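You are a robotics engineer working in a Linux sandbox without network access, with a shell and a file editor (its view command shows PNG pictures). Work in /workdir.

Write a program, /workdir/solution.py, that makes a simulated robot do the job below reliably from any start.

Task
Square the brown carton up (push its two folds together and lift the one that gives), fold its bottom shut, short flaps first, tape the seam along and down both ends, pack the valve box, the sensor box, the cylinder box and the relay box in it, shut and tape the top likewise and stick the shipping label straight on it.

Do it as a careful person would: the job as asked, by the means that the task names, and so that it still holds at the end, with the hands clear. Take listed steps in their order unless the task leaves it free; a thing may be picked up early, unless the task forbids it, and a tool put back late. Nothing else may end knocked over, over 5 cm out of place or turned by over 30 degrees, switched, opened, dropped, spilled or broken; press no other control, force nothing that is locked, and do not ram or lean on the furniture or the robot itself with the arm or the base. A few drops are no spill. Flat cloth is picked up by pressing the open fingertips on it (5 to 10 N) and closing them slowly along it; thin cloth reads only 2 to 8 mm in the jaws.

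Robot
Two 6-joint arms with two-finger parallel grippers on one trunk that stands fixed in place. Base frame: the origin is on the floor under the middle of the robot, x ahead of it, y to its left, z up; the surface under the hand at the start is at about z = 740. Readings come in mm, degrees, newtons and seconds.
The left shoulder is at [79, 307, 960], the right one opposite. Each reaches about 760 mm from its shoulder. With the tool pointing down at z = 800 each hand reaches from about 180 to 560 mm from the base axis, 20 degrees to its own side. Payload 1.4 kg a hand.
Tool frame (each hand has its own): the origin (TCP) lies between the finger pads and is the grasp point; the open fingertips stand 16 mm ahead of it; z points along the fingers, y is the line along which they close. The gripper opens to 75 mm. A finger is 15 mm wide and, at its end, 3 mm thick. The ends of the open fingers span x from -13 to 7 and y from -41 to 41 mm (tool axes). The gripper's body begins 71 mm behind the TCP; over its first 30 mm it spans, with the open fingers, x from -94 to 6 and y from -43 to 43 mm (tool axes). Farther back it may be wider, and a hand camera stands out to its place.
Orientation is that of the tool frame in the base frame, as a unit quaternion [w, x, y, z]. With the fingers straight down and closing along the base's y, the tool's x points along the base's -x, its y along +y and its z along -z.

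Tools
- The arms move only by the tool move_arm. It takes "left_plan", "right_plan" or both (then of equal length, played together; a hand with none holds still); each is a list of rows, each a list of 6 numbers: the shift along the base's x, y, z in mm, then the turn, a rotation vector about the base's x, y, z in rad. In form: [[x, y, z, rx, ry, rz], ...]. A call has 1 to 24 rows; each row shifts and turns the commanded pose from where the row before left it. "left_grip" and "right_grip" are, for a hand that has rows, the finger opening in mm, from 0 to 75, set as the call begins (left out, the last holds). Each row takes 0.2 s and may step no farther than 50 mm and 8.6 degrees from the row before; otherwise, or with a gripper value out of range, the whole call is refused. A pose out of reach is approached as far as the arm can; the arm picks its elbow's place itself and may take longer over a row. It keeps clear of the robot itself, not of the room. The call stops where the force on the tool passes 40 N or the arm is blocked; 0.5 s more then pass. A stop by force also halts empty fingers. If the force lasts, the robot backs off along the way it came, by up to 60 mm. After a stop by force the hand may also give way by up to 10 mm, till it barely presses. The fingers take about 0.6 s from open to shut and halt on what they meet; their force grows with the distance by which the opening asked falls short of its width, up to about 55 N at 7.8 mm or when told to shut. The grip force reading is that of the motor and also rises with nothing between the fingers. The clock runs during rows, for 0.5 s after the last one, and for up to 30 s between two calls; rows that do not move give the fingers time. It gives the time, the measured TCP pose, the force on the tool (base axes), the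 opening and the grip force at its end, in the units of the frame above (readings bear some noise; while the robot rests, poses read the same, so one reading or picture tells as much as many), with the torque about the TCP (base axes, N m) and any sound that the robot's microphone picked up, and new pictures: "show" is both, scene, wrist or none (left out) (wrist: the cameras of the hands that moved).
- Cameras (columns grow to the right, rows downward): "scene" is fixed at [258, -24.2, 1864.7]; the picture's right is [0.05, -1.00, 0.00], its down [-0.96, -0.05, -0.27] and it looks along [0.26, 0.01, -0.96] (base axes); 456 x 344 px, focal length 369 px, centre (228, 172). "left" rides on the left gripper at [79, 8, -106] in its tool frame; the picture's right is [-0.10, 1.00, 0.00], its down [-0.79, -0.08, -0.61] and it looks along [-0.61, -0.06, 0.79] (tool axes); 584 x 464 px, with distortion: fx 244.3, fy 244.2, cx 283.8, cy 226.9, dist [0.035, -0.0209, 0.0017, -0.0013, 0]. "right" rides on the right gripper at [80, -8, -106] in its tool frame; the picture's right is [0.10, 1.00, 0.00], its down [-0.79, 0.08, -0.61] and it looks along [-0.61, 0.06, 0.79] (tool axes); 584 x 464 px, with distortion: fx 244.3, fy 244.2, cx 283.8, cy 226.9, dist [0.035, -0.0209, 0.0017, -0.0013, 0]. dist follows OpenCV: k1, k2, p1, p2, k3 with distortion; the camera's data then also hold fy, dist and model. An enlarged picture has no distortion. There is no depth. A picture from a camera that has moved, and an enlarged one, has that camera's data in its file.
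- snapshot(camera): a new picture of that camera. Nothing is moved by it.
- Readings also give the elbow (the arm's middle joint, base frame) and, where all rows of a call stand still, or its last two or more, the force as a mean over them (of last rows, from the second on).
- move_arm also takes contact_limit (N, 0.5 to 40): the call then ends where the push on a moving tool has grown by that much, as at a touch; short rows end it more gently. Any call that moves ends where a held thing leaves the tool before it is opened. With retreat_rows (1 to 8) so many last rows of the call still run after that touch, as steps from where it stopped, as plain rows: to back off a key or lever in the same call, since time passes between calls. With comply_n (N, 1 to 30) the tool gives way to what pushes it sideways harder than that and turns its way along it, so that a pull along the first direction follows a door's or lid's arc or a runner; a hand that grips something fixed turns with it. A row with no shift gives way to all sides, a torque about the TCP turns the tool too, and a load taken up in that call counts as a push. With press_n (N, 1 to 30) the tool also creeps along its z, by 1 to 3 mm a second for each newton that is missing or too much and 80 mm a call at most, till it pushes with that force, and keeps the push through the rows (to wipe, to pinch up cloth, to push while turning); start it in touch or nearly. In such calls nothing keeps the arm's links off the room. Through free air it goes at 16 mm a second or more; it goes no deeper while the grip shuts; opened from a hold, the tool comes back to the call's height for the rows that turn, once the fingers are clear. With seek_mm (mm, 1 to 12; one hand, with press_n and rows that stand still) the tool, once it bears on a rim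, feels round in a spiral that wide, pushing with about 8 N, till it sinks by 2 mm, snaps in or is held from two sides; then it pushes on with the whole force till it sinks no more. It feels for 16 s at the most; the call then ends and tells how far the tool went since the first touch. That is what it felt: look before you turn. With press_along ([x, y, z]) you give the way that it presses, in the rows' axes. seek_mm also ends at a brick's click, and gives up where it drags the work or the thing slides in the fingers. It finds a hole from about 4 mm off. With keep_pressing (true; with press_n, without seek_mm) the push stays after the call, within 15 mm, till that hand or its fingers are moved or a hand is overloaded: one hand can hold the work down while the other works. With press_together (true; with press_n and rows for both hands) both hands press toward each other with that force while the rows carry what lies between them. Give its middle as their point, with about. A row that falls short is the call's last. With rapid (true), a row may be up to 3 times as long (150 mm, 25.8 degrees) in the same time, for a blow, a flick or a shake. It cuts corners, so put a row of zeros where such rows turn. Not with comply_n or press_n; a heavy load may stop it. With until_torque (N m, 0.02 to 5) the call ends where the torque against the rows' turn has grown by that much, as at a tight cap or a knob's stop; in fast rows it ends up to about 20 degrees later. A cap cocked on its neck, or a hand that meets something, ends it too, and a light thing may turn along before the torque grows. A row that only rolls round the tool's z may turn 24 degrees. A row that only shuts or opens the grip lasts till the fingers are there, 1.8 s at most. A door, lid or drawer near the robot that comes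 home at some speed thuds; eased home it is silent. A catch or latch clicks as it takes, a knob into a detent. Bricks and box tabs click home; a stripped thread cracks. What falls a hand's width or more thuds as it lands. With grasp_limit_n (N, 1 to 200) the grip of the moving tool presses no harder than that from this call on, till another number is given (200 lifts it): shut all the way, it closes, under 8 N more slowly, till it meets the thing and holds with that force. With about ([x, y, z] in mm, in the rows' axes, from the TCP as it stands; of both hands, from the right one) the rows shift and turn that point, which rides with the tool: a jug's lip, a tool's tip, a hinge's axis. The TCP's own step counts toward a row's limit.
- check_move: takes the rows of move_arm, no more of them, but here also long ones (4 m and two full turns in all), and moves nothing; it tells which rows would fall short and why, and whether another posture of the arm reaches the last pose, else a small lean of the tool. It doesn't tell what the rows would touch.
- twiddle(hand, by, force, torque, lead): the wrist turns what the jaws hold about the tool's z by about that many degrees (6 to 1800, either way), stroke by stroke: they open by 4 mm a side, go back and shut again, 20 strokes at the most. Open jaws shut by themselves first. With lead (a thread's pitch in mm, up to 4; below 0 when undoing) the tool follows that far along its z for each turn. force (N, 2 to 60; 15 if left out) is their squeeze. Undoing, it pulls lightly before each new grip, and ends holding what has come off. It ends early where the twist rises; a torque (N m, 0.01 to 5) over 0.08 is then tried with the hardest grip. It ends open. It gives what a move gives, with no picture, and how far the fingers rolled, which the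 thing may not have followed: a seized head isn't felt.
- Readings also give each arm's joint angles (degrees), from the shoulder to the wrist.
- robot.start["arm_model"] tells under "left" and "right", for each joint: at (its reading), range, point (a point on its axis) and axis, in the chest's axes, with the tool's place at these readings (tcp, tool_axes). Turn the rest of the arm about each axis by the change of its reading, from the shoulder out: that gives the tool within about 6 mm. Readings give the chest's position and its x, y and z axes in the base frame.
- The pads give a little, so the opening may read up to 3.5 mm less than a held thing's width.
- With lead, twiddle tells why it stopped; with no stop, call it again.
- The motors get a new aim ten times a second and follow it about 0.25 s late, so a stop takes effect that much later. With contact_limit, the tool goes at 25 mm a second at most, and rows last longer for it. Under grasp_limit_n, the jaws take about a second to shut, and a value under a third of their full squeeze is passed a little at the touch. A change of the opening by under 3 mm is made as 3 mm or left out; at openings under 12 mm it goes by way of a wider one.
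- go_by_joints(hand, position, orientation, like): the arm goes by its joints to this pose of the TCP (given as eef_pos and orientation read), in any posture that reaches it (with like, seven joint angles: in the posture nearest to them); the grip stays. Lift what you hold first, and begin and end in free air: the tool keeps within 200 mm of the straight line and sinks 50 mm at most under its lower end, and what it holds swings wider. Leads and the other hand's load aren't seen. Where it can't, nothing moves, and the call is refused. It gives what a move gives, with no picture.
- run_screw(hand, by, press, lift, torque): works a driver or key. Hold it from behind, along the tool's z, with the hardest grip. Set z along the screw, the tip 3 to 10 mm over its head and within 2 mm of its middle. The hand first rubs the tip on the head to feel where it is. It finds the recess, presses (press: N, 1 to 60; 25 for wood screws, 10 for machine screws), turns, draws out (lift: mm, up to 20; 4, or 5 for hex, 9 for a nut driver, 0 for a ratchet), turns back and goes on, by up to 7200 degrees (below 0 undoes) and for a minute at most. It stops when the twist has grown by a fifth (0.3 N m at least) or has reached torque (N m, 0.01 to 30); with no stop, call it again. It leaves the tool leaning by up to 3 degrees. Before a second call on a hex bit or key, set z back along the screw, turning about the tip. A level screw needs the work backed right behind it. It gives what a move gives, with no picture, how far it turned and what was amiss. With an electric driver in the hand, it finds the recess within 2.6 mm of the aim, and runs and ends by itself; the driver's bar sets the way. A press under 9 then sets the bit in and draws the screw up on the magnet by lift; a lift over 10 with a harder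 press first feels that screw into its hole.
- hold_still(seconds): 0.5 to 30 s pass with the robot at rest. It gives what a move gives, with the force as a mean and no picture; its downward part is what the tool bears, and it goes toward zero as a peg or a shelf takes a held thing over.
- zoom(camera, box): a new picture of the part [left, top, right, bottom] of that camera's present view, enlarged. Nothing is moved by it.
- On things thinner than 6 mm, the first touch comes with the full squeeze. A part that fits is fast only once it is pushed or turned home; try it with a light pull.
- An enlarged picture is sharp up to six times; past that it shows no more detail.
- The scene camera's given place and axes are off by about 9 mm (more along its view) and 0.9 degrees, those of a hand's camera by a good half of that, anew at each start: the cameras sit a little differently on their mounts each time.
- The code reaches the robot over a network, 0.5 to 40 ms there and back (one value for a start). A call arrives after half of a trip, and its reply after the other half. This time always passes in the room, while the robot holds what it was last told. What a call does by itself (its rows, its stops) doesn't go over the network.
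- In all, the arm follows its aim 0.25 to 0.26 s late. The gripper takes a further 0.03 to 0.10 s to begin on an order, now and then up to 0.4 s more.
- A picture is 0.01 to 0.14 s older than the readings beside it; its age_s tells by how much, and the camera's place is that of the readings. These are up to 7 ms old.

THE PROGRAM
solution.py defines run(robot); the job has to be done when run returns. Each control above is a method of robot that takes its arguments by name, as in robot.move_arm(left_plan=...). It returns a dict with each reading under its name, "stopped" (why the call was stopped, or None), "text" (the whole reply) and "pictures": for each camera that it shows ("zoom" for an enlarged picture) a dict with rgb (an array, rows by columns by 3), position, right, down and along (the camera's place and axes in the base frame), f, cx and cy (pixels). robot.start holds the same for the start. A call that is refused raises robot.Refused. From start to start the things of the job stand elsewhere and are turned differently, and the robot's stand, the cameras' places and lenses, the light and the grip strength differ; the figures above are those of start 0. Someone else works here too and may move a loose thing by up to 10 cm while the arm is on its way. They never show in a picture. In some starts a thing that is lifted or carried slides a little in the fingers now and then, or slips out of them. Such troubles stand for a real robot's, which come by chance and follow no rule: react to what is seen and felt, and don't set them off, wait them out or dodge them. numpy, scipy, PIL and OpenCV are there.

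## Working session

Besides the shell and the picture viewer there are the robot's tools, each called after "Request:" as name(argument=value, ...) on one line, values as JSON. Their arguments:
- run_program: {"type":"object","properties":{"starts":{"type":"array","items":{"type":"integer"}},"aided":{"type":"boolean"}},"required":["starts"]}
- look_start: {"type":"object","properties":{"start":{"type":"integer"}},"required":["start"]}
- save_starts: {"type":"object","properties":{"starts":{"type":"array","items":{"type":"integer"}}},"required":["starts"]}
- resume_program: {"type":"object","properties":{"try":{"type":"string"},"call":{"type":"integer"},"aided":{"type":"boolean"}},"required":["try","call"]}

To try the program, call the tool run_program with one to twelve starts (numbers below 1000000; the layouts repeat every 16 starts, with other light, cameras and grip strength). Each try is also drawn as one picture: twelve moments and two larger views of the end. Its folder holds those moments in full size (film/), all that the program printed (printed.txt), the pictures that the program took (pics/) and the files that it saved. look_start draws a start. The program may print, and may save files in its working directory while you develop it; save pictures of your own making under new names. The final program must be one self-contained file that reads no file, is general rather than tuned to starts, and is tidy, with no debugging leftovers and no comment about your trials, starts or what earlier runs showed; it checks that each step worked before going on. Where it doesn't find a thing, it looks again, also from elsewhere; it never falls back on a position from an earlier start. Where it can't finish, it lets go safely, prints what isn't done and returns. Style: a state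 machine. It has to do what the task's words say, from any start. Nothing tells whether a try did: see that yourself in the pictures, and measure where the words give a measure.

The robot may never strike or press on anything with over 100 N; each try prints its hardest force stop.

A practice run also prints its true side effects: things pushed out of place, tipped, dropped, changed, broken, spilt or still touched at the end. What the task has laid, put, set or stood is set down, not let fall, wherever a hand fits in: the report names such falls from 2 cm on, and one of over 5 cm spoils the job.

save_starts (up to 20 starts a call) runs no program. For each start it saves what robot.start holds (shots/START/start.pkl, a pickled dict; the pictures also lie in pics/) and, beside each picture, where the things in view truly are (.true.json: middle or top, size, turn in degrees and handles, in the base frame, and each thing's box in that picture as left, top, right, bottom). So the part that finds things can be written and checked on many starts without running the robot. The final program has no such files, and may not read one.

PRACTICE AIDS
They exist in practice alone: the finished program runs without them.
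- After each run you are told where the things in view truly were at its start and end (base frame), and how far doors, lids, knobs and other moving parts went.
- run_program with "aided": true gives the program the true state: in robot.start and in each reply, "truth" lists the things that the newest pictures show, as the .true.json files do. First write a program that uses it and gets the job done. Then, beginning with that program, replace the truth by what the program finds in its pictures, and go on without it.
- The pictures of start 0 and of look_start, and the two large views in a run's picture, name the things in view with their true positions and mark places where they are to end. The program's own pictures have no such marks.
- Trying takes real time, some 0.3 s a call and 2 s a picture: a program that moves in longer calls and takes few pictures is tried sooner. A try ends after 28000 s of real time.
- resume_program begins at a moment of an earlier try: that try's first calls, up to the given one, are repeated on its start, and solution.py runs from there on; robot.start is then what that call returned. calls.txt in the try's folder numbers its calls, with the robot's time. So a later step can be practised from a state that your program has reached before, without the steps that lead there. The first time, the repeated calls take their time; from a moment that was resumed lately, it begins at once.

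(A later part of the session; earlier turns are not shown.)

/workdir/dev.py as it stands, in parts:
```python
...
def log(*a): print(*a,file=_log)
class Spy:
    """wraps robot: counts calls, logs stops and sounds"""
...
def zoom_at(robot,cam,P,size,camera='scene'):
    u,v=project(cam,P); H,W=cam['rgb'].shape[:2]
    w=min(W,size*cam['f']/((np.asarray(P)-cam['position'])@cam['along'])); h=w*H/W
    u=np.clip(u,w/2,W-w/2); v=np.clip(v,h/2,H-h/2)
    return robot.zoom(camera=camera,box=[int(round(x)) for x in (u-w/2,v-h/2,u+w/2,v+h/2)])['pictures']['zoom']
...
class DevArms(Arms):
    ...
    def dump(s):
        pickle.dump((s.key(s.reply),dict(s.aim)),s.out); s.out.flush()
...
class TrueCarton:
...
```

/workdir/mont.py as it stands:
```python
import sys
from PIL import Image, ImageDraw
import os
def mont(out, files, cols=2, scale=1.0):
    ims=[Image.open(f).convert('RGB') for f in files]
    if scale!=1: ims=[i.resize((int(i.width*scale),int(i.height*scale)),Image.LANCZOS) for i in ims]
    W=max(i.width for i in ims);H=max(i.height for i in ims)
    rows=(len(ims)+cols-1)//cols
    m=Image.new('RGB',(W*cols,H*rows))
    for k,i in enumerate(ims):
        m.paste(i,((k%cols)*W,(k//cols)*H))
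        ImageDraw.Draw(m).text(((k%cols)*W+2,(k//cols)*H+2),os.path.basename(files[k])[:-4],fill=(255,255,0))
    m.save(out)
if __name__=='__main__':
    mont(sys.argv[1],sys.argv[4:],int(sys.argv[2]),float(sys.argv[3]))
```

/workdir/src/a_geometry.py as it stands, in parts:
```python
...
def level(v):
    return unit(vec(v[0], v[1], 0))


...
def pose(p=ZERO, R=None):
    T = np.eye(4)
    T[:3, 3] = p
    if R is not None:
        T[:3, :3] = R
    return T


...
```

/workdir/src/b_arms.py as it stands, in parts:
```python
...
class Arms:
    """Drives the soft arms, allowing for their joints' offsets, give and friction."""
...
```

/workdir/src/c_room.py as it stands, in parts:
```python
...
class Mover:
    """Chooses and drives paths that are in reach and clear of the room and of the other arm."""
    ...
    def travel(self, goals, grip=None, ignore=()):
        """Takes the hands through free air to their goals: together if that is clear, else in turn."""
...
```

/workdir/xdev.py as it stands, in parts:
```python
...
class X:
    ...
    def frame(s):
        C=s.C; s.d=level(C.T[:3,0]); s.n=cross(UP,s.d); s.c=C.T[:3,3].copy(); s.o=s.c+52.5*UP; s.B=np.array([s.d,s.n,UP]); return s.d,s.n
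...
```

```bash
cd /workdir; df -h . | tail -1; cat > solution.py <<'E'
import sys; sys.path.insert(0,'/workdir')
from xdev import *
def run(robot):
    robot=Spy(robot); A=Arms(robot); rec=[]
    M=Mover(A,lambda:[('table',pose((700,0,TABLE)),vec(500,1500,80)),('chest',pose((0,0,680)),vec(155,450,200))])
    def keep(tag,r):
        for c,p in r['pictures'].items():
            p=dict(p); p['rgb']=cv2.imencode('.png',p['rgb'])[1]
            rec.append(dict(tag=tag,camera=c,pic=p,reply={k:v for k,v in A.reply.items() if k not in('pictures','truth')},truth=r.get('truth')))
    def snap(tag,*cs):
        for c in cs: keep(tag,robot.snapshot(camera=c))
    keep('start',robot.start)
    down=lambda p,t: frame(p,-UP,x=vec(*p)-vec(*t))
    try:
        M.travel({'left':down((270,400,980),(500,100,0)),'right':down((110,-600,980),(520,-560,0))})
        snap('park','scene','left','right'); cam=robot.start['pictures']['scene']; T=robot.truth
        C=TrueCarton(robot); c=vec(*T['brown carton']['centre']); L=vec(*T['shipping label']['centre'])
        zoom_at(robot,cam,c+vec(0,-75,0),600); keep('park',robot.last)
        zoom_at(robot,cam,vec(480,100,760),700); keep('park',robot.last)
        g=vec(*T['red tape gun']['centre']); log(T['red tape gun'],T.get('label feeder'),T['brown carton'],sorted(n for n in T if 'carton' not in n))
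        s=vec(60,-300,0); p=s+level(g-s)*min(440,norm((g-s)[:2])-90); p[2]=900
        M.travel({'left':down((400,180,920),(600,0,0)),'right':down(p,g+vec(50,60,0))},{'left':0,'right':0})
        snap('near','left','right')
        M.travel({'left':frame(vec(410,max(c[1]+130,-90),880),vec(.2,-.7,-1),x=-AHEAD),'right':frame(vec(400,max(c[1]-280,-500),860),vec(.1,.27,-1),x=-AHEAD)})
        snap('folds','left','right')
    finally: pickle.dump((rec,robot.truth),open('rec.pkl','wb'))
E
```

```text
/dev/vda        252G  1.7G   80G   3% /
```

Request:
run_program(starts=[0,3,4,6,7,8,9,10,11,12,13,15], aided=true)

```text
start 0: the program crashed; ended at 2 s after 6 calls; force stops 0; side effects: none; picture: runs/049_start0/film.png
truly, at the start (base frame, mm): brown carton middle [520.0, -255.0, 742.0], turned -90.0 degrees; valve box middle [570.0, -93.0, 758.0], turned -175.0 degrees; brown carton inside top [475.0, -255.0, 818.0], turned -90.0 degrees; sensor box middle [627.0, 161.0, 754.0], turned 123.0 degrees; cylinder box middle [505.0, 33.0, 756.0], turned 67.0 degrees; relay box middle [389.0, 53.0, 757.0], turned -84.0 degrees; shipping label middle [665.0, -40.0, 815.0], turned -90.0 degrees; brown carton left bottom flap middle [435.0, -220.0, 748.0], turned to 0.0 degrees (shut 90.0, open 0.0); brown carton front bottom flap middle [431.0, -255.0, 742.0], turned to 0.0 degrees (shut 90.0, open 0.0); brown carton left wall middle [520.0, -220.0, 748.0], turned to 2.0 degrees (shut 90.0, open 0.0); brown carton back bottom flap middle [431.0, -405.0, 751.0], turned to 0.0 degrees (shut 90.0, open 0.0); brown carton back wall middle [520.0, -405.0, 751.0], turned to 178.0 degrees (shut 90.0, open 0.0); brown carton left top flap middle [605.0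, -220.0, 748.0], turned to 0.0 degrees (shut 90.0, open 0.0); brown carton front top flap middle [609.0, -255.0, 742.0], turned to 0.0 degrees (shut 90.0, open 0.0); brown carton back top flap middle [609.0, -405.0, 751.0], turned to 0.0 degrees (shut 90.0, open 0.0)
truly, at the end (base frame, mm): brown carton middle [520.0, -255.0, 742.0], turned -90.0 degrees; valve box middle [570.0, -93.0, 758.0], turned -175.0 degrees; brown carton inside top [475.0, -255.0, 818.0], turned -90.0 degrees; sensor box middle [627.0, 161.0, 754.0], turned 123.0 degrees; cylinder box middle [505.0, 33.0, 756.0], turned 67.0 degrees; relay box middle [389.0, 53.0, 757.0], turned -84.0 degrees; shipping label middle [665.0, -40.0, 815.0], turned -90.0 degrees; brown carton right bottom flap middle [435.0, -440.0, 744.0], turned to -0.0 degrees (shut 90.0, open 0.0); brown carton back bottom flap middle [431.0, -405.0, 751.0], turned to 0.0 degrees (shut 90.0, open 0.0)
truly, parts that move: brown carton left bottom flap turns from 90 (shut) to 0 (open) degrees: 0 at the start, 0 to 0 on the way, 0 at the end; brown carton front bottom flap turns from 90 (shut) to 0 (open) degrees: 0 at the start, 0 to 0 on the way, 0 at the end; brown carton left wall turns from 90 (shut) to 0 (open) degrees: 2 at the start, 2 to 2 on the way, 2 at the end; brown carton back bottom flap turns from 90 (shut) to 0 (open) degrees: 0 at the start, 0 to 0 on the way, 0 at the end; brown carton back wall turns from 90 (shut) to 0 (open) degrees: 178 at the start, 178 to 178 on the way, 178 at the end; brown carton left top flap turns from 90 (shut) to 0 (open) degrees: 0 at the start, 0 to 0 on the way, 0 at the end; brown carton front top flap turns from 90 (shut) to 0 (open) degrees: 0 at the start, 0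 to 0 on the way, 0 at the end; brown carton back top flap turns from 90 (shut) to 0 (open) degrees: 0 at the start, 0 to 0 on the way, 0 at the end
Traceback (most recent call last):
  File "solution.py", line 20, in run
    g=vec(*T['red tape gun']['centre']); log(T['red tape gun'],T.get('label feeder'),T['brown carton'],sorted(n for n in T if 'carton' not in n))
           ~^^^^^^^^^^^^^^^^
KeyError: 'red tape gun'

start 3: the program ran to its end; ended at 7 s after 12 calls; force stops 0; side effects: none; picture: runs/049_start3/film.png
truly, at the start (base frame, mm): brown carton middle [312.0, -94.0, 742.0], turned -59.0 degrees; valve box middle [440.0, 136.0, 758.0], turned -11.0 degrees; brown carton inside top [274.0, -116.0, 818.0], turned -59.0 degrees; sensor box middle [572.0, 311.0, 754.0], turned 60.0 degrees; cylinder box middle [297.0, 167.0, 756.0], turned 171.0 degrees; relay box middle [479.0, 249.0, 757.0], turned 60.0 degrees; shipping label middle [566.0, 118.0, 815.0], turned -93.0 degrees; brown carton left wall middle [294.0, -63.0, 748.0], turned to 2.0 degrees (shut 90.0, open 0.0); brown carton left top flap middle [367.0, -20.0, 748.0], turned to 0.0 degrees (shut 90.0, open 0.0); brown carton left bottom flap middle [221.0, -106.0, 748.0], turned to 0.0 degrees (shut 90.0, open 0.0); brown carton front top flap middle [389.0, -48.0, 742.0], turned to 0.0 degrees (shut 90.0, open 0.0); brown carton front bottom flap middle [236.0, -139.0, 742.0], turned to 0.0 degrees (shut 90.0, open 0.0); brown carton back wall middle [388.0, -223.0, 751.0], turned to 178.0 degrees (shut 90.0, open 0.0); brown carton back top flap middle [465.0, -177.0, 751.0], turned to 0.0 degrees (shut 90.0, open 0.0); brown carton back bottom flap middle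 [312.0, -268.0, 751.0], turned to 0.0 degrees (shut 90.0, open 0.0); label feeder middle [597.0, 117.0, 777.0], turned -93.0 degrees
truly, at the end (base frame, mm): valve box middle [440.0, 136.0, 758.0], turned -11.0 degrees; brown carton inside top [274.0, -116.0, 818.0], turned -59.0 degrees; sensor box middle [572.0, 311.0, 754.0], turned 60.0 degrees; cylinder box middle [297.0, 167.0, 756.0], turned 171.0 degrees; relay box middle [479.0, 249.0, 757.0], turned 60.0 degrees; shipping label middle [566.0, 118.0, 815.0], turned -93.0 degrees; brown carton left top flap middle [367.0, -20.0, 748.0], turned to 0.0 degrees (shut 90.0, open 0.0); red tape gun middle [419.0, -496.0, 769.0], turned 10.0 degrees; brown carton right bottom flap middle [333.0, -296.0, 744.0], turned to -0.0 degrees (shut 90.0, open 0.0); brown carton front top flap middle [389.0, -48.0, 742.0], turned to 0.0 degrees (shut 90.0, open 0.0); brown carton back bottom flap middle [312.0, -268.0, 751.0], turned to 0.0 degrees (shut 90.0, open 0.0); brown carton back wall middle [388.0, -223.0, 751.0], turned to 178.0 degrees (shut 90.0, open 0.0); brown carton left wall middle [294.0, -63.0, 748.0], turned to 2.0 degrees (shut 90.0, open 0.0); label feeder middle [597.0, 117.0, 777.0], turned -93.0 degrees; brown carton back top flap middle [465.0, -177.0, 751.0], turned to 0.0 degrees (shut 90.0, open 0.0); brown carton left bottom flap middle [221.0, -106.0, 748.0], turned to 0.0 degrees (shut 90.0, open 0.0)
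truly, parts that move: brown carton left wall turns from 90 (shut) to 0 (open) degrees: 2 at the start, 2 to 2 on the way, 2 at the end; brown carton left top flap turns from 90 (shut) to 0 (open) degrees: 0 at the start, 0 to 0 on the way, 0 at the end; brown carton left bottom flap turns from 90 (shut) to 0 (open) degrees: 0 at the start, 0 to 0 on the way, 0 at the end; brown carton front top flap turns from 90 (shut) to 0 (open) degrees: 0 at the start, 0 to 0 on the way, 0 at the end; brown carton front bottom flap turns from 90 (shut) to 0 (open) degrees: 0 at the start, 0 to 0 on the way, 0 at the end; brown carton back wall turns from 90 (shut) to 0 (open) degrees: 178 at the start, 178 to 178 on the way, 178 at the end; brown carton back top flap turns from 90 (shut) to 0 (open) degrees: 0 at the start, 0 to 0 on the way, 0 at the end; brown carton back bottom flap turns from 90 (shut) to 0 (open) degrees: 0 at the start, 0 to 0 on the way, 0 at the end

start 4: the program crashed; ended at 3 s after 6 calls; force stops 0; side effects: none; picture: runs/049_start4/film.png
truly, at the start (base frame, mm): brown carton middle [497.0, -312.0, 742.0], turned -100.0 degrees; valve box middle [637.0, 125.0, 758.0], turned -9.0 degrees; brown carton inside top [453.0, -304.0, 818.0], turned -100.0 degrees; sensor box middle [434.0, -104.0, 754.0], turned 175.0 degrees; cylinder box middle [419.0, 43.0, 756.0], turned 44.0 degrees; relay box middle [402.0, 166.0, 757.0], turned -60.0 degrees; shipping label middle [535.0, -37.0, 815.0], turned -102.0 degrees; brown carton left bottom flap middle [419.0, -263.0, 748.0], turned to 0.0 degrees (shut 90.0, open 0.0); brown carton front bottom flap middle [409.0, -297.0, 742.0], turned to 0.0 degrees (shut 90.0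, open 0.0); brown carton left wall middle [503.0, -278.0, 748.0], turned to 2.0 degrees (shut 90.0, open 0.0); brown carton back bottom flap middle [383.0, -444.0, 751.0], turned to 0.0 degrees (shut 90.0, open 0.0); brown carton back wall middle [470.0, -460.0, 751.0], turned to 178.0 degrees (shut 90.0, open 0.0); brown carton left top flap middle [586.0, -293.0, 748.0], turned to 0.0 degrees (shut 90.0, open 0.0); brown carton front top flap middle [584.0, -328.0, 742.0], turned to 0.0 degrees (shut 90.0, open 0.0); label feeder middle [565.0, -43.0, 777.0], turned -102.0 degrees; red scrap tray middle [570.0, 650.0, 752.0], turned -90.0 degrees
truly, at the end (base frame, mm): brown carton middle [497.0, -312.0, 742.0], turned -100.0 degrees; valve box middle [637.0, 125.0, 758.0], turned -9.0 degrees; brown carton inside top [453.0, -304.0, 818.0], turned -100.0 degrees; sensor box middle [434.0, -104.0, 754.0], turned 175.0 degrees; cylinder box middle [419.0, 43.0, 756.0], turned 44.0 degrees; relay box middle [402.0, 166.0, 757.0], turned -60.0 degrees; shipping label middle [535.0, -37.0, 815.0], turned -102.0 degrees; brown carton right bottom flap middle [380.0, -479.0, 744.0], turned to -0.0 degrees (shut 90.0, open 0.0); brown carton back bottom flap middle [383.0, -444.0, 751.0], turned to 0.0 degrees (shut 90.0, open 0.0)
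truly, parts that move: brown carton left bottom flap turns from 90 (shut) to 0 (open) degrees: 0 at the start, 0 to 0 on the way, 0 at the end; brown carton front bottom flap turns from 90 (shut) to 0 (open) degrees: 0 at the start, 0 to 0 on the way, 0 at the end; brown carton left wall turns from 90 (shut) to 0 (open) degrees: 2 at the start, 2 to 2 on the way, 2 at the end; brown carton back bottom flap turns from 90 (shut) to 0 (open) degrees: 0 at the start, 0 to 0 on the way, 0 at the end; brown carton back wall turns from 90 (shut) to 0 (open) degrees: 178 at the start, 178 to 178 on the way, 178 at the end; brown carton left top flap turns from 90 (shut) to 0 (open) degrees: 0 at the start, 0 to 0 on the way, 0 at the end; brown carton front top flap turns from 90 (shut) to 0 (open) degrees: 0 at the start, 0 to 0 on the way, 0 at the end; brown carton right bottom flap turns from 90 (shut) to 0 (open) degrees: -0 at the start, -0 to -0 on the way, -0 at the end
Traceback (most recent call last):
  File "solution.py", line 20, in run
    g=vec(*T['red tape gun']['centre']); log(T['red tape gun'],T.get('label feeder'),T['brown carton'],sorted(n for n in T if 'carton' not in n))
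           ~^^^^^^^^^^^^^^^^
KeyError: 'red tape gun'

start 6: the program ran to its end; ended at 6 s after 12 calls; force stops 0; side effects: none; picture: runs/049_start6/film.png
truly, at the start (base frame, mm): brown carton middle [420.0, -305.0, 742.0], turned -90.0 degrees; valve box middle [594.0, 38.0, 758.0], turned -134.0 degrees; brown carton inside top [375.0, -305.0, 818.0], turned -90.0 degrees; sensor box middle [478.0, -114.0, 754.0], turned 33.0 degrees; cylinder box middle [332.0, 37.0, 756.0], turned -138.0 degrees; relay box middle [344.0, -75.0, 757.0], turned -103.0 degrees; shipping label middle [565.0, -90.0, 815.0], turned -90.0 degrees; brown carton left bottom flap middle [335.0, -270.0, 748.0], turned to 0.0 degrees (shut 90.0, open 0.0); brown carton front bottom flap middle [331.0, -305.0, 742.0], turned to 0.0 degrees (shut 90.0, open 0.0); brown carton left wall middle [420.0, -270.0, 748.0], turned to 2.0 degrees (shut 90.0, open 0.0); brown carton back bottom flap middle [331.0, -455.0, 751.0], turned to 0.0 degrees (shut 90.0, open 0.0); brown carton back wall middle [420.0, -455.0, 751.0], turned to 178.0 degrees (shut 90.0, open 0.0); brown carton left top flap middle [505.0, -270.0, 748.0], turned to 0.0 degrees (shut 90.0, open 0.0); brown carton front top flap middle [509.0, -305.0, 742.0], turned to 0.0 degrees (shut 90.0, open 0.0); brown carton back top flap middle [509.0, -455.0, 751.0], turned to 0.0 degrees (shut 90.0, open 0.0); red scrap tray middle [470.0, 650.0, 752.0], turned -90.0 degrees
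truly, at the end (base frame, mm): brown carton middle [420.0, -305.0, 742.0], turned -90.0 degrees; valve box middle [594.0, 38.0, 758.0], turned -134.0 degrees; brown carton inside top [375.0, -305.0, 818.0], turned -90.0 degrees; sensor box middle [478.0, -114.0, 754.0], turned 33.0 degrees; cylinder box middle [332.0, 37.0, 756.0], turned -138.0 degrees; relay box middle [344.0, -75.0, 757.0], turned -103.0 degrees; shipping label middle [565.0, -90.0, 815.0], turned -90.0 degrees; brown carton back wall middle [420.0, -455.0, 751.0], turned to 178.0 degrees (shut 90.0, open 0.0); brown carton back bottom flap middle [331.0, -455.0, 751.0], turned to 0.0 degrees (shut 90.0, open 0.0); brown carton back top flap middle [509.0, -455.0, 751.0], turned to 0.0 degrees (shut 90.0, open 0.0); label feeder middle [596.0, -90.0, 777.0], turned -90.0 degrees; brown carton left wall middle [420.0, -270.0, 748.0], turned to 2.0 degrees (shut 90.0, open 0.0); red tape gun middle [469.0, -696.0, 769.0], turned 10.0 degrees; brown carton left bottom flap middle [335.0, -270.0, 748.0], turned to 0.0 degrees (shut 90.0, open 0.0); brown carton front bottom flap middle [331.0, -305.0, 742.0], turned to 0.0 degrees (shut 90.0, open 0.0); brown carton left top flap middle [505.0, -270.0, 748.0], turned to 0.0 degrees (shut 90.0, open 0.0)
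truly, parts that move: brown carton left bottom flap turns from 90 (shut) to 0 (open) degrees: 0 at the start, 0 to 0 on the way, 0 at the end; brown carton front bottom flap turns from 90 (shut) to 0 (open) degrees: 0 at the start, 0 to 0 on the way, 0 at the end; brown carton left wall turns from 90 (shut) to 0 (open) degrees: 2 at the start, 2 to 2 on the way, 2 at the end; brown carton back bottom flap turns from 90 (shut) to 0 (open) degrees: 0 at the start, 0 to 0 on the way, 0 at the end; brown carton back wall turns from 90 (shut) to 0 (open) degrees: 178 at the start, 178 to 178 on the way, 178 at the end; brown carton left top flap turns from 90 (shut) to 0 (open) degrees: 0 at the start, 0 to 0 on the way, 0 at the end; brown carton front top flap turns from 90 (shut) to 0 (open) degrees: 0 at the start, 0 to 0 on the way, 0 at the end; brown carton back top flap turns from 90 (shut) to 0 (open) degrees: 0 at the start, 0 to 0 on the way, 0 at the end

start 7: the program crashed; ended at 2 s after 6 calls; force stops 0; side effects: none; picture: runs/049_start7/film.png
truly, at the start (base frame, mm): brown carton middle [547.0, -290.0, 742.0], turned -105.0 degrees; valve box middle [527.0, 158.0, 758.0], turned -95.0 degrees; brown carton inside top [504.0, -278.0, 818.0], turned -105.0 degrees; sensor box middle [637.0, -102.0, 754.0], turned 167.0 degrees; cylinder box middle [498.0, 29.0, 756.0], turned 55.0 degrees; relay box middle [664.0, 148.0, 757.0], turned 91.0 degrees; shipping label middle [740.0, -58.0, 815.0], turned -75.0 degrees; brown carton front bottom flap middle [461.0, -266.0, 742.0], turned to 0.0 degrees (shut 90.0, open 0.0); brown carton back bottom flap middle [421.0, -411.0, 751.0], turned to 0.0 degrees (shut 90.0,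 open 0.0); brown carton left bottom flap middle [474.0, -234.0, 748.0], turned to 0.0 degrees (shut 90.0, open 0.0); brown carton back wall middle [507.0, -434.0, 751.0], turned to 178.0 degrees (shut 90.0, open 0.0); brown carton left wall middle [556.0, -256.0, 748.0], turned to 2.0 degrees (shut 90.0, open 0.0); brown carton front top flap middle [632.0, -314.0, 742.0], turned to 0.0 degrees (shut 90.0, open 0.0); brown carton left top flap middle [638.0, -279.0, 748.0], turned to 0.0 degrees (shut 90.0, open 0.0); brown carton back top flap middle [592.0, -458.0, 751.0], turned to 0.0 degrees (shut 90.0, open 0.0)
truly, at the end (base frame, mm): brown carton middle [547.0, -290.0, 742.0], turned -105.0 degrees; valve box middle [527.0, 158.0, 758.0], turned -95.0 degrees; brown carton inside top [504.0, -278.0, 818.0], turned -105.0 degrees; sensor box middle [637.0, -102.0, 754.0], turned 167.0 degrees; cylinder box middle [498.0, 29.0, 756.0], turned 55.0 degrees; relay box middle [664.0, 148.0, 757.0], turned 91.0 degrees; shipping label middle [740.0, -58.0, 815.0], turned -75.0 degrees; brown carton right bottom flap middle [416.0, -446.0, 744.0], turned to -0.0 degrees (shut 90.0, open 0.0); brown carton back bottom flap middle [421.0, -411.0, 751.0], turned to 0.0 degrees (shut 90.0, open 0.0)
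truly, parts that move: brown carton front bottom flap turns from 90 (shut) to 0 (open) degrees: 0 at the start, 0 to 0 on the way, 0 at the end; brown carton back bottom flap turns from 90 (shut) to 0 (open) degrees: 0 at the start, 0 to 0 on the way, 0 at the end; brown carton left bottom flap turns from 90 (shut) to 0 (open) degrees: 0 at the start, 0 to 0 on the way, 0 at the end; brown carton back wall turns from 90 (shut) to 0 (open) degrees: 178 at the start, 178 to 178 on the way, 178 at the end; brown carton left wall turns from 90 (shut) to 0 (open) degrees: 2 at the start, 2 to 2 on the way, 2 at the end; brown carton front top flap turns from 90 (shut) to 0 (open) degrees: 0 at the start, 0 to 0 on the way, 0 at the end; brown carton left top flap turns from 90 (shut) to 0 (open) degrees: 0 at the start, 0 to 0 on the way, 0 at the end; brown carton back top flap turns from 90 (shut) to 0 (open) degrees: 0 at the start, 0 to 0 on the way, 0 at the end
Traceback (most recent call last):
  File "solution.py", line 20, in run
    g=vec(*T['red tape gun']['centre']); log(T['red tape gun'],T.get('label feeder'),T['brown carton'],sorted(n for n in T if 'carton' not in n))
           ~^^^^^^^^^^^^^^^^
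KeyError: 'red tape gun'

start 8: the program crashed; ended at 3 s after 6 calls; force stops 0; side effects: none; picture: runs/049_start8/film.png
truly, at the start (base frame, mm): brown carton middle [520.0, -205.0, 742.0], turned -90.0 degrees; valve box middle [675.0, 183.0, 758.0], turned -8.0 degrees; brown carton inside top [475.0, -205.0, 818.0], turned -90.0 degrees; sensor box middle [573.0, -12.0, 754.0], turned -66.0 degrees; cylinder box middle [459.0, 126.0, 756.0], turned 84.0 degrees; relay box middle [384.0, -9.0, 757.0], turned -151.0 degrees; shipping label middle [665.0, 10.0, 815.0], turned -90.0 degrees; brown carton left bottom flap middle [435.0, -170.0, 748.0], turned to 0.0 degrees (shut 90.0, open 0.0); brown carton front bottom flap middle [431.0, -205.0, 742.0], turned to 0.0 degrees (shut 90.0, open 0.0); brown carton left wall middle [520.0, -170.0, 748.0], turned to 2.0 degrees (shut 90.0, open 0.0); brown carton back bottom flap middle [431.0, -355.0, 751.0], turned to 0.0 degrees (shut 90.0, open 0.0); brown carton back wall middle [520.0, -355.0, 751.0], turned to 178.0 degrees (shut 90.0, open 0.0); brown carton left top flap middle [605.0, -170.0, 748.0], turned to 0.0 degrees (shut 90.0, open 0.0); brown carton front top flap middle [609.0, -205.0, 742.0], turned to 0.0 degrees (shut 90.0, open 0.0); brown carton back top flap middle [609.0, -355.0, 751.0], turned to 0.0 degrees (shut 90.0, open 0.0); label feeder middle [696.0, 10.0, 777.0], turned -90.0 degrees
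truly, at the end (base frame, mm): brown carton middle [520.0, -205.0, 742.0], turned -90.0 degrees; valve box middle [675.0, 183.0, 758.0], turned -8.0 degrees; brown carton inside top [475.0, -205.0, 818.0], turned -90.0 degrees; sensor box middle [573.0, -12.0, 754.0], turned -66.0 degrees; cylinder box middle [459.0, 126.0, 756.0], turned 84.0 degrees; relay box middle [384.0, -9.0, 757.0], turned -151.0 degrees; shipping label middle [665.0, 10.0, 815.0], turned -90.0 degrees
truly, parts that move: brown carton left bottom flap turns from 90 (shut) to 0 (open) degrees: 0 at the start, 0 to 0 on the way, 0 at the end; brown carton front bottom flap turns from 90 (shut) to 0 (open) degrees: 0 at the start, 0 to 0 on the way, 0 at the end; brown carton left wall turns from 90 (shut) to 0 (open) degrees: 2 at the start, 2 to 2 on the way, 2 at the end; brown carton back bottom flap turns from 90 (shut) to 0 (open) degrees: 0 at the start, 0 to 0 on the way, 0 at the end; brown carton back wall turns from 90 (shut) to 0 (open) degrees: 178 at the start, 178 to 178 on the way, 178 at the end; brown carton left top flap turns from 90 (shut) to 0 (open) degrees: 0 at the start, 0 to 0 on the way, 0 at the end; brown carton front top flap turns from 90 (shut) to 0 (open) degrees: 0 at the start, 0 to 0 on the way, 0 at the end; brown carton back top flap turns from 90 (shut) to 0 (open) degrees: 0 at the start, 0 to 0 on the way, 0 at the end
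Traceback (most recent call last):
  File "solution.py", line 20, in run
    g=vec(*T['red tape gun']['centre']); log(T['red tape gun'],T.get('label feeder'),T['brown carton'],sorted(n for n in T if 'carton' not in n))
           ~^^^^^^^^^^^^^^^^
KeyError: 'red tape gun'

start 9: the program ran to its end; ended at 6 s after 12 calls; force stops 0; side effects: none; picture: runs/049_start9/film.png
truly, at the start (base frame, mm): brown carton middle [477.0, -153.0, 742.0], turned -82.0 degrees; valve box middle [434.0, 100.0, 758.0], turned -24.0 degrees; brown carton inside top [433.0, -159.0, 818.0], turned -82.0 degrees; sensor box middle [338.0, -15.0, 754.0], turned 172.0 degrees; cylinder box middle [312.0, 83.0, 756.0], turned 41.0 degrees; relay box middle [551.0, 118.0, 757.0], turned -96.0 degrees; shipping label middle [624.0, 10.0, 815.0], turned -102.0 degrees; brown carton front bottom flap middle [389.0, -165.0, 742.0], turned to 0.0 degrees (shut 90.0, open 0.0); brown carton left bottom flap middle [388.0, -130.0, 748.0], turned to 0.0 degrees (shut 90.0, open 0.0); brown carton back bottom flap middle [410.0, -314.0, 751.0], turned to 0.0 degrees (shut 90.0, open 0.0); brown carton left wall middle [472.0, -118.0, 748.0], turned to 2.0 degrees (shut 90.0, open 0.0); brown carton back wall middle [498.0, -302.0, 751.0], turned to 178.0 degrees (shut 90.0, open 0.0); brown carton front top flap middle [565.0, -141.0, 742.0], turned to 0.0 degrees (shut 90.0, open 0.0); brown carton left top flap middle [556.0, -107.0, 748.0], turned to 0.0 degrees (shut 90.0, open 0.0); brown carton back top flap middle [586.0, -289.0, 751.0], turned to 0.0 degrees (shut 90.0, open 0.0); label feeder middle [655.0, 3.0, 777.0], turned -102.0 degrees
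truly, at the end (base frame, mm): brown carton middle [477.0, -153.0, 742.0], turned -82.0 degrees; valve box middle [434.0, 100.0, 758.0], turned -24.0 degrees; brown carton inside top [433.0, -159.0, 818.0], turned -82.0 degrees; sensor box middle [338.0, -15.0, 754.0], turned 172.0 degrees; cylinder box middle [312.0, 83.0, 756.0], turned 41.0 degrees; relay box middle [551.0, 118.0, 757.0], turned -96.0 degrees; shipping label middle [624.0, 10.0, 815.0], turned -102.0 degrees; brown carton right bottom flap middle [418.0, -348.0, 744.0], turned to -0.0 degrees (shut 90.0, open 0.0); brown carton back bottom flap middle [410.0, -314.0, 751.0], turned to 0.0 degrees (shut 90.0, open 0.0); brown carton left bottom flap middle [388.0, -130.0, 748.0], turned to 0.0 degrees (shut 90.0, open 0.0); brown carton left wall middle [472.0, -118.0, 748.0], turned to 2.0 degrees (shut 90.0, open 0.0); brown carton front bottom flap middle [389.0, -165.0, 742.0], turned to 0.0 degrees (shut 90.0, open 0.0); brown carton back wall middle [498.0, -302.0, 751.0], turned to 178.0 degrees (shut 90.0, open 0.0); red tape gun middle [469.0, -596.0, 769.0], turned 10.0 degrees; brown carton left top flap middle [556.0, -107.0, 748.0], turned to 0.0 degrees (shut 90.0, open 0.0); brown carton front top flap middle [565.0, -141.0, 742.0], turned to 0.0 degrees (shut 90.0, open 0.0)
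truly, parts that move: brown carton front bottom flap turns from 90 (shut) to 0 (open) degrees: 0 at the start, 0 to 0 on the way, 0 at the end; brown carton left bottom flap turns from 90 (shut) to 0 (open) degrees: 0 at the start, 0 to 0 on the way, 0 at the end; brown carton back bottom flap turns from 90 (shut) to 0 (open) degrees: 0 at the start, 0 to 0 on the way, 0 at the end; brown carton left wall turns from 90 (shut) to 0 (open) degrees: 2 at the start, 2 to 2 on the way, 2 at the end; brown carton back wall turns from 90 (shut) to 0 (open) degrees: 178 at the start, 178 to 178 on the way, 178 at the end; brown carton front top flap turns from 90 (shut) to 0 (open) degrees: 0 at the start, 0 to 0 on the way, 0 at the end; brown carton left top flap turns from 90 (shut) to 0 (open) degrees: 0 at the start, 0 to 0 on the way, 0 at the end; brown carton back top flap turns from 90 (shut) to 0 (open) degrees: 0 at the start, 0 to 0 on the way, 0 at the end

start 10: the program crashed; ended at 2 s after 6 calls; force stops 0; side effects: none; picture: runs/049_start10/film.png
truly, at the start (base frame, mm): brown carton middle [560.0, -212.0, 742.0], turned -106.0 degrees; valve box middle [432.0, 139.0, 758.0], turned -137.0 degrees; brown carton inside top [517.0, -200.0, 818.0], turned -106.0 degrees; sensor box middle [579.0, 6.0, 754.0], turned 105.0 degrees; cylinder box middle [382.0, -46.0, 756.0], turned -121.0 degrees; relay box middle [477.0, 41.0, 757.0], turned 133.0 degrees; shipping label middle [712.0, -17.0, 815.0], turned -110.0 degrees; brown carton back bottom flap middle [432.0, -331.0, 751.0], turned to 0.0 degrees (shut 90.0, open 0.0); brown carton front bottom flap middle [474.0, -187.0, 742.0], turned to 0.0 degrees (shut 90.0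, open 0.0); brown carton left bottom flap middle [488.0, -155.0, 748.0], turned to 0.0 degrees (shut 90.0, open 0.0); brown carton back wall middle [518.0, -356.0, 751.0], turned to 178.0 degrees (shut 90.0, open 0.0); brown carton left wall middle [569.0, -179.0, 748.0], turned to 2.0 degrees (shut 90.0, open 0.0); brown carton back top flap middle [603.0, -381.0, 751.0], turned to 0.0 degrees (shut 90.0, open 0.0); brown carton front top flap middle [645.0, -237.0, 742.0], turned to 0.0 degrees (shut 90.0, open 0.0); brown carton left top flap middle [651.0, -202.0, 748.0], turned to 0.0 degrees (shut 90.0, open 0.0)
truly, at the end (base frame, mm): brown carton middle [560.0, -212.0, 742.0], turned -106.0 degrees; valve box middle [432.0, 139.0, 758.0], turned -137.0 degrees; brown carton inside top [517.0, -200.0, 818.0], turned -106.0 degrees; sensor box middle [579.0, 6.0, 754.0], turned 105.0 degrees; cylinder box middle [382.0, -46.0, 756.0], turned -121.0 degrees; relay box middle [477.0, 41.0, 757.0], turned 133.0 degrees; shipping label middle [712.0, -17.0, 815.0], turned -110.0 degrees; brown carton right bottom flap middle [426.0, -366.0, 744.0], turned to -0.0 degrees (shut 90.0, open 0.0)
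truly, parts that move: brown carton back bottom flap turns from 90 (shut) to 0 (open) degrees: 0 at the start, 0 to 0 on the way, 0 at the end; brown carton front bottom flap turns from 90 (shut) to 0 (open) degrees: 0 at the start, 0 to 0 on the way, 0 at the end; brown carton left bottom flap turns from 90 (shut) to 0 (open) degrees: 0 at the start, 0 to 0 on the way, 0 at the end; brown carton back wall turns from 90 (shut) to 0 (open) degrees: 178 at the start, 178 to 178 on the way, 178 at the end; brown carton left wall turns from 90 (shut) to 0 (open) degrees: 2 at the start, 2 to 2 on the way, 2 at the end; brown carton back top flap turns from 90 (shut) to 0 (open) degrees: 0 at the start, 0 to 0 on the way, 0 at the end; brown carton front top flap turns from 90 (shut) to 0 (open) degrees: 0 at the start, 0 to 0 on the way, 0 at the end; brown carton left top flap turns from 90 (shut) to 0 (open) degrees: 0 at the start, 0 to 0 on the way, 0 at the end
Traceback (most recent call last):
  File "solution.py", line 20, in run
    g=vec(*T['red tape gun']['centre']); log(T['red tape gun'],T.get('label feeder'),T['brown carton'],sorted(n for n in T if 'carton' not in n))
           ~^^^^^^^^^^^^^^^^
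KeyError: 'red tape gun'

start 11: the program ran to its end; ended at 7 s after 12 calls; force stops 0; side effects: none; picture: runs/049_start11/film.png
truly, at the start (base frame, mm): brown carton middle [431.0, -118.0, 742.0], turned -95.0 degrees; valve box middle [247.0, -40.0, 758.0], turned -88.0 degrees; brown carton inside top [387.0, -114.0, 818.0], turned -95.0 degrees; sensor box middle [334.0, 163.0, 754.0], turned -155.0 degrees; cylinder box middle [325.0, 285.0, 756.0], turned -54.0 degrees; relay box middle [586.0, 253.0, 757.0], turned -60.0 degrees; shipping label middle [450.0, 108.0, 815.0], turned -115.0 degrees; brown carton front bottom flap middle [343.0, -110.0, 742.0], turned to 0.0 degrees (shut 90.0, open 0.0); brown carton left bottom flap middle [350.0, -75.0, 748.0], turned to 0.0 degrees (shut 90.0, open 0.0); brown carton back bottom flap middle [329.0, -259.0, 751.0], turned to 0.0 degrees (shut 90.0, open 0.0); brown carton left wall middle [435.0, -83.0, 748.0], turned to 2.0 degrees (shut 90.0, open 0.0); label feeder middle [478.0, 95.0, 777.0], turned -115.0 degrees; brown carton back wall middle [417.0, -267.0, 751.0], turned to 178.0 degrees (shut 90.0, open 0.0); brown carton left top flap middle [519.0, -91.0, 748.0], turned to 0.0 degrees (shut 90.0, open 0.0); brown carton front top flap middle [520.0, -127.0, 742.0], turned to 0.0 degrees (shut 90.0, open 0.0); brown carton back top flap middle [505.0, -276.0, 751.0], turned to 0.0 degrees (shut 90.0, open 0.0)
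truly, at the end (base frame, mm): brown carton middle [431.0, -118.0, 742.0], turned -95.0 degrees; valve box middle [247.0, -40.0, 758.0], turned -88.0 degrees; brown carton inside top [387.0, -114.0, 818.0], turned -95.0 degrees; sensor box middle [334.0, 163.0, 754.0], turned -155.0 degrees; cylinder box middle [325.0, 285.0, 756.0], turned -54.0 degrees; relay box middle [586.0, 253.0, 757.0], turned -60.0 degrees; shipping label middle [450.0, 108.0, 815.0], turned -115.0 degrees; label feeder middle [478.0, 95.0, 777.0], turned -115.0 degrees; brown carton right wall middle [414.0, -303.0, 744.0], turned to 2.0 degrees (shut 90.0, open 0.0); brown carton left wall middle [435.0, -83.0, 748.0], turned to 2.0 degrees (shut 90.0, open 0.0); brown carton left bottom flap middle [350.0, -75.0, 748.0], turned to 0.0 degrees (shut 90.0, open 0.0); brown carton right bottom flap middle [329.0, -294.0, 744.0], turned to -0.0 degrees (shut 90.0, open 0.0); brown carton back wall middle [417.0, -267.0, 751.0], turned to 178.0 degrees (shut 90.0, open 0.0); red tape gun middle [419.0, -546.0, 769.0], turned 10.0 degrees; brown carton right top flap middle [498.0, -310.0, 744.0], turned to -0.0 degrees (shut 90.0, open 0.0); brown carton back bottom flap middle [329.0, -259.0, 751.0], turned to 0.0 degrees (shut 90.0, open 0.0)
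truly, parts that move: brown carton front bottom flap turns from 90 (shut) to 0 (open) degrees: 0 at the start, 0 to 0 on the way, 0 at the end; brown carton left bottom flap turns from 90 (shut) to 0 (open) degrees: 0 at the start, 0 to 0 on the way, 0 at the end; brown carton back bottom flap turns from 90 (shut) to 0 (open) degrees: 0 at the start, 0 to 0 on the way, 0 at the end; brown carton left wall turns from 90 (shut) to 0 (open) degrees: 2 at the start, 2 to 2 on the way, 2 at the end; brown carton back wall turns from 90 (shut) to 0 (open) degrees: 178 at the start, 178 to 178 on the way, 178 at the end; brown carton left top flap turns from 90 (shut) to 0 (open) degrees: 0 at the start, 0 to 0 on the way, 0 at the end; brown carton front top flap turns from 90 (shut) to 0 (open) degrees: 0 at the start, 0 to 0 on the way, 0 at the end; brown carton back top flap turns from 90 (shut) to 0 (open) degrees: 0 at the start, 0 to 0 on the way, 0 at the end

start 12: the program crashed; ended at 2 s after 4 calls; force stops 0; side effects: none; picture: runs/049_start12/film.png
truly, at the start (base frame, mm): valve box middle [367.0, -83.0, 758.0], turned 2.0 degrees; brown carton inside top [493.0, -249.0, 818.0], turned -103.0 degrees; sensor box middle [655.0, 177.0, 754.0], turned -132.0 degrees; cylinder box middle [367.0, 45.0, 756.0], turned 129.0 degrees; relay box middle [461.0, 177.0, 757.0], turned 39.0 degrees; shipping label middle [497.0, -13.0, 815.0], turned -59.0 degrees; brown carton left bottom flap middle [462.0, -206.0, 748.0], turned to 0.0 degrees (shut 90.0, open 0.0); brown carton front bottom flap middle [450.0, -239.0, 742.0], turned to 0.0 degrees (shut 90.0, open 0.0); brown carton back bottom flap middle [415.0, -385.0, 751.0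], turned to 0.0 degrees (shut 90.0, open 0.0); brown carton left wall middle [545.0, -225.0, 748.0], turned to 2.0 degrees (shut 90.0, open 0.0); brown carton right bottom flap middle [411.0, -420.0, 744.0], turned to -0.0 degrees (shut 90.0, open 0.0); label feeder middle [524.0, 3.0, 777.0], turned -59.0 degrees; brown carton back wall middle [502.0, -405.0, 751.0], turned to 178.0 degrees (shut 90.0, open 0.0); brown carton left top flap middle [627.0, -245.0, 748.0], turned to 0.0 degrees (shut 90.0, open 0.0); brown carton front top flap middle [623.0, -280.0, 742.0], turned to 0.0 degrees (shut 90.0, open 0.0); brown carton back top flap middle [588.0, -426.0, 751.0], turned to 0.0 degrees (shut 90.0, open 0.0)
truly, at the end (base frame, mm): valve box middle [367.0, -83.0, 758.0], turned 2.0 degrees; brown carton inside top [493.0, -249.0, 818.0], turned -103.0 degrees; sensor box middle [655.0, 177.0, 754.0], turned -132.0 degrees; cylinder box middle [367.0, 45.0, 756.0], turned 129.0 degrees; relay box middle [461.0, 177.0, 757.0], turned 39.0 degrees; shipping label middle [497.0, -13.0, 815.0], turned -59.0 degrees; brown carton right bottom flap middle [411.0, -420.0, 744.0], turned to -0.0 degrees (shut 90.0, open 0.0); brown carton back bottom flap middle [415.0, -385.0, 751.0], turned to 0.0 degrees (shut 90.0, open 0.0)
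truly, parts that move: brown carton left bottom flap turns from 90 (shut) to 0 (open) degrees: 0 at the start, 0 to 0 on the way, 0 at the end; brown carton front bottom flap turns from 90 (shut) to 0 (open) degrees: 0 at the start, 0 to 0 on the way, 0 at the end; brown carton back bottom flap turns from 90 (shut) to 0 (open) degrees: 0 at the start, 0 to 0 on the way, 0 at the end; brown carton left wall turns from 90 (shut) to 0 (open) degrees: 2 at the start, 2 to 2 on the way, 2 at the end; brown carton right bottom flap turns from 90 (shut) to 0 (open) degrees: -0 at the start, -0 to -0 on the way, -0 at the end; brown carton back wall turns from 90 (shut) to 0 (open) degrees: 178 at the start, 178 to 178 on the way, 178 at the end; brown carton left top flap turns from 90 (shut) to 0 (open) degrees: 0 at the start, 0 to 0 on the way, 0 at the end; brown carton front top flap turns from 90 (shut) to 0 (open) degrees: 0 at the start, 0 to 0 on the way, 0 at the end
Traceback (most recent call last):
  File "solution.py", line 17, in run
    C=TrueCarton(robot); c=vec(*T['brown carton']['centre']); L=vec(*T['shipping label']['centre'])
                                ~^^^^^^^^^^^^^^^^
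KeyError: 'brown carton'

start 13: the program crashed; ended at 3 s after 6 calls; force stops 0; side effects: none; picture: runs/049_start13/film.png
truly, at the start (base frame, mm): brown carton middle [471.0, -189.0, 742.0], turned -73.0 degrees; valve box middle [549.0, 4.0, 758.0], turned -11.0 degrees; brown carton inside top [428.0, -202.0, 818.0], turned -73.0 degrees; sensor box middle [665.0, 247.0, 754.0], turned -51.0 degrees; cylinder box middle [437.0, 79.0, 756.0], turned 7.0 degrees; relay box middle [439.0, 222.0, 757.0], turned -39.0 degrees; shipping label middle [682.0, 13.0, 815.0], turned -89.0 degrees; brown carton left bottom flap middle [379.0, -180.0, 748.0], turned to 0.0 degrees (shut 90.0, open 0.0); brown carton front bottom flap middle [386.0, -215.0, 742.0], turned to 0.0 degrees (shut 90.0, open 0.0); brown carton left wall middle [461.0, -156.0, 748.0], turned to 2.0 degrees (shut 90.0, open 0.0); brown carton left top flap middle [542.0, -131.0, 748.0], turned to 0.0 degrees (shut 90.0, open 0.0); brown carton back bottom flap middle [429.0, -359.0, 751.0], turned to 0.0 degrees (shut 90.0, open 0.0); brown carton front top flap middle [556.0, -163.0, 742.0], turned to 0.0 degrees (shut 90.0, open 0.0); brown carton back wall middle [514.0, -333.0, 751.0], turned to 178.0 degrees (shut 90.0, open 0.0); brown carton back top flap middle [599.0, -307.0, 751.0], turned to 0.0 degrees (shut 90.0, open 0.0); label feeder middle [713.0, 14.0, 777.0], turned -89.0 degrees
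truly, at the end (base frame, mm): brown carton middle [471.0, -189.0, 742.0], turned -73.0 degrees; valve box middle [549.0, 4.0, 758.0], turned -11.0 degrees; brown carton inside top [428.0, -202.0, 818.0], turned -73.0 degrees; sensor box middle [665.0, 247.0, 754.0], turned -51.0 degrees; cylinder box middle [437.0, 79.0, 756.0], turned 7.0 degrees; relay box middle [439.0, 222.0, 757.0], turned -39.0 degrees; shipping label middle [682.0, 13.0, 815.0], turned -89.0 degrees
truly, parts that move: brown carton left bottom flap turns from 90 (shut) to 0 (open) degrees: 0 at the start, 0 to 0 on the way, 0 at the end; brown carton front bottom flap turns from 90 (shut) to 0 (open) degrees: 0 at the start, 0 to 0 on the way, 0 at the end; brown carton left wall turns from 90 (shut) to 0 (open) degrees: 2 at the start, 2 to 2 on the way, 2 at the end; brown carton left top flap turns from 90 (shut) to 0 (open) degrees: 0 at the start, 0 to 0 on the way, 0 at the end; brown carton back bottom flap turns from 90 (shut) to 0 (open) degrees: 0 at the start, 0 to 0 on the way, 0 at the end; brown carton front top flap turns from 90 (shut) to 0 (open) degrees: 0 at the start, 0 to 0 on the way, 0 at the end; brown carton back wall turns from 90 (shut) to 0 (open) degrees: 178 at the start, 178 to 178 on the way, 178 at the end; brown carton back top flap turns from 90 (shut) to 0 (open) degrees: 0 at the start, 0 to 0 on the way, 0 at the end
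Traceback (most recent call last):
  File "solution.py", line 20, in run
    g=vec(*T['red tape gun']['centre']); log(T['red tape gun'],T.get('label feeder'),T['brown carton'],sorted(n for n in T if 'carton' not in n))
           ~^^^^^^^^^^^^^^^^
KeyError: 'red tape gun'

start 15: the program crashed; ended at 3 s after 6 calls; force stops 0; side effects: none; picture: runs/049_start15/film.png
truly, at the start (base frame, mm): brown carton middle [446.0, -217.0, 742.0], turned -82.0 degrees; valve box middle [375.0, 65.0, 758.0], turned 145.0 degrees; brown carton inside top [402.0, -224.0, 818.0], turned -82.0 degrees; sensor box middle [361.0, 217.0, 754.0], turned 71.0 degrees; cylinder box middle [480.0, 123.0, 756.0], turned -97.0 degrees; relay box middle [654.0, 272.0, 757.0], turned -132.0 degrees; shipping label middle [605.0, 66.0, 815.0], turned -87.0 degrees; brown carton left bottom flap middle [357.0, -195.0, 748.0], turned to 0.0 degrees (shut 90.0, open 0.0); brown carton front bottom flap middle [359.0, -230.0, 742.0], turned to 0.0 degrees (shut 90.0, open 0.0); brown carton left wall middle [441.0, -182.0, 748.0], turned to 2.0 degrees (shut 90.0, open 0.0); brown carton left top flap middle [525.0, -170.0, 748.0], turned to 0.0 degrees (shut 90.0, open 0.0); brown carton front top flap middle [534.0, -204.0, 742.0], turned to 0.0 degrees (shut 90.0, open 0.0); brown carton back bottom flap middle [381.0, -378.0, 751.0], turned to 0.0 degrees (shut 90.0, open 0.0); brown carton back wall middle [468.0, -365.0, 751.0], turned to 178.0 degrees (shut 90.0, open 0.0); brown carton back top flap middle [556.0, -352.0, 751.0], turned to 0.0 degrees (shut 90.0, open 0.0); label feeder middle [636.0, 68.0, 777.0], turned -87.0 degrees
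truly, at the end (base frame, mm): brown carton middle [446.0, -217.0, 742.0], turned -82.0 degrees; valve box middle [375.0, 65.0, 758.0], turned 145.0 degrees; brown carton inside top [402.0, -224.0, 818.0], turned -82.0 degrees; sensor box middle [361.0, 217.0, 754.0], turned 71.0 degrees; cylinder box middle [480.0, 123.0, 756.0], turned -97.0 degrees; relay box middle [654.0, 272.0, 757.0], turned -132.0 degrees; shipping label middle [605.0, 66.0, 815.0], turned -87.0 degrees; brown carton right bottom flap middle [390.0, -413.0, 744.0], turned to -0.0 degrees (shut 90.0, open 0.0); brown carton back bottom flap middle [381.0, -378.0, 751.0], turned to 0.0 degrees (shut 90.0, open 0.0)
truly, parts that move: brown carton left bottom flap turns from 90 (shut) to 0 (open) degrees: 0 at the start, 0 to 0 on the way, 0 at the end; brown carton front bottom flap turns from 90 (shut) to 0 (open) degrees: 0 at the start, 0 to 0 on the way, 0 at the end; brown carton left wall turns from 90 (shut) to 0 (open) degrees: 2 at the start, 2 to 2 on the way, 2 at the end; brown carton left top flap turns from 90 (shut) to 0 (open) degrees: 0 at the start, 0 to 0 on the way, 0 at the end; brown carton front top flap turns from 90 (shut) to 0 (open) degrees: 0 at the start, 0 to 0 on the way, 0 at the end; brown carton back bottom flap turns from 90 (shut) to 0 (open) degrees: 0 at the start, 0 to 0 on the way, 0 at the end; brown carton back wall turns from 90 (shut) to 0 (open) degrees: 178 at the start, 178 to 178 on the way, 178 at the end; brown carton back top flap turns from 90 (shut) to 0 (open) degrees: 0 at the start, 0 to 0 on the way, 0 at the end
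Traceback (most recent call last):
  File "solution.py", line 20, in run
    g=vec(*T['red tape gun']['centre']); log(T['red tape gun'],T.get('label feeder'),T['brown carton'],sorted(n for n in T if 'carton' not in n))
           ~^^^^^^^^^^^^^^^^
KeyError: 'red tape gun'
```

```bash
cd /workdir; ls runs/049_start9/pics/*.png; python3 mont.py v/a.png 3 1 runs/049_start7/pics/00[1-9]_right.png runs/049_start12/pics/00[1-9]_right.png runs/049_start12/pics/00[1-9]_left.png $(ls runs/049_start9/pics/*.png | grep -v /000_)
python3 - <<'E'
import pickle,cv2,numpy as np,glob
for f in sorted(glob.glob('runs/049_*/rec.pkl')):
    rec,T=pickle.load(open(f,'rb')); out=[]
    for r in rec:
        if r['tag']=='park' and r['camera'] in('scene','right'):
            p=r['pic']; im=cv2.imdecode(p['rgb'],1).astype(float)+5
            m=((im[...,0]>1.9*im[...,1])&(im[...,2]>.7*im[...,1])).astype('u1'); n,l,s,c=cv2.connectedComponentsWithStats(m)
            for k in range(1,n):
                if s[k,4]>150:
                    d=np.array(p['along'])+np.array(p['right'])*(c[k,0]-p['cx'])/p['f']+np.array(p['down'])*(c[k,1]-p['cy'])/p['f']; P=p['position']+d*(785-p['position'][2])/d[2]
                    if P[1]<0: out.append((r['camera'],P[:2].round().tolist()))
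    print(f[9:16],T.get('red tape gun',{}).get('centre'),out)
E
```

```text
runs/049_start9/pics/000_left.png
runs/049_start9/pics/000_right.png
runs/049_start9/pics/000_scene.png
runs/049_start9/pics/002_scene.png
runs/049_start9/pics/003_left.png
runs/049_start9/pics/004_right.png
runs/049_start9/pics/005_zoom.png
runs/049_start9/pics/006_zoom.png
runs/049_start9/pics/008_left.png
runs/049_start9/pics/009_right.png
runs/049_start9/pics/011_left.png
runs/049_start9/pics/012_right.png
start0/ None [('scene', [624.0, -666.0])]
start10 None [('scene', [618.0, -642.0]), ('scene', [497.0, -670.0])]
start11 [419.0, -546.0, 769.0] [('scene', [460.0, -518.0]), ('right', [319.0, -585.0]), ('right', [470.0, -535.0])]
start12 None [('scene', [577.0, -619.0]), ('scene', [449.0, -679.0]), ('right', [399.0, -668.0]), ('right', [543.0, -618.0])]
start13 None [('scene', [630.0, -539.0]), ('scene', [507.0, -573.0]), ('right', [413.0, -590.0])]
start15 None [('scene', [532.0, -561.0]), ('scene', [410.0, -596.0]), ('right', [419.0, -652.0])]
start3/ [419.0, -496.0, 769.0] [('scene', [442.0, -473.0]), ('scene', [324.0, -508.0]), ('right', [289.0, -552.0]), ('right', [423.0, -494.0])]
start4/ None [('scene', [588.0, -687.0]), ('scene', [487.0, -720.0])]
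start6/ [469.0, -696.0, 769.0] [('scene', [513.0, -685.0]), ('scene', [391.0, -722.0]), ('right', [316.0, -743.0])]
start7/ None []
start8/ None [('scene', [609.0, -571.0]), ('scene', [489.0, -598.0]), ('right', [413.0, -620.0])]
start9/ [469.0, -596.0, 769.0] [('scene', [509.0, -566.0]), ('scene', [384.0, -607.0]), ('right', [364.0, -627.0]), ('right', [520.0, -582.0])]
```

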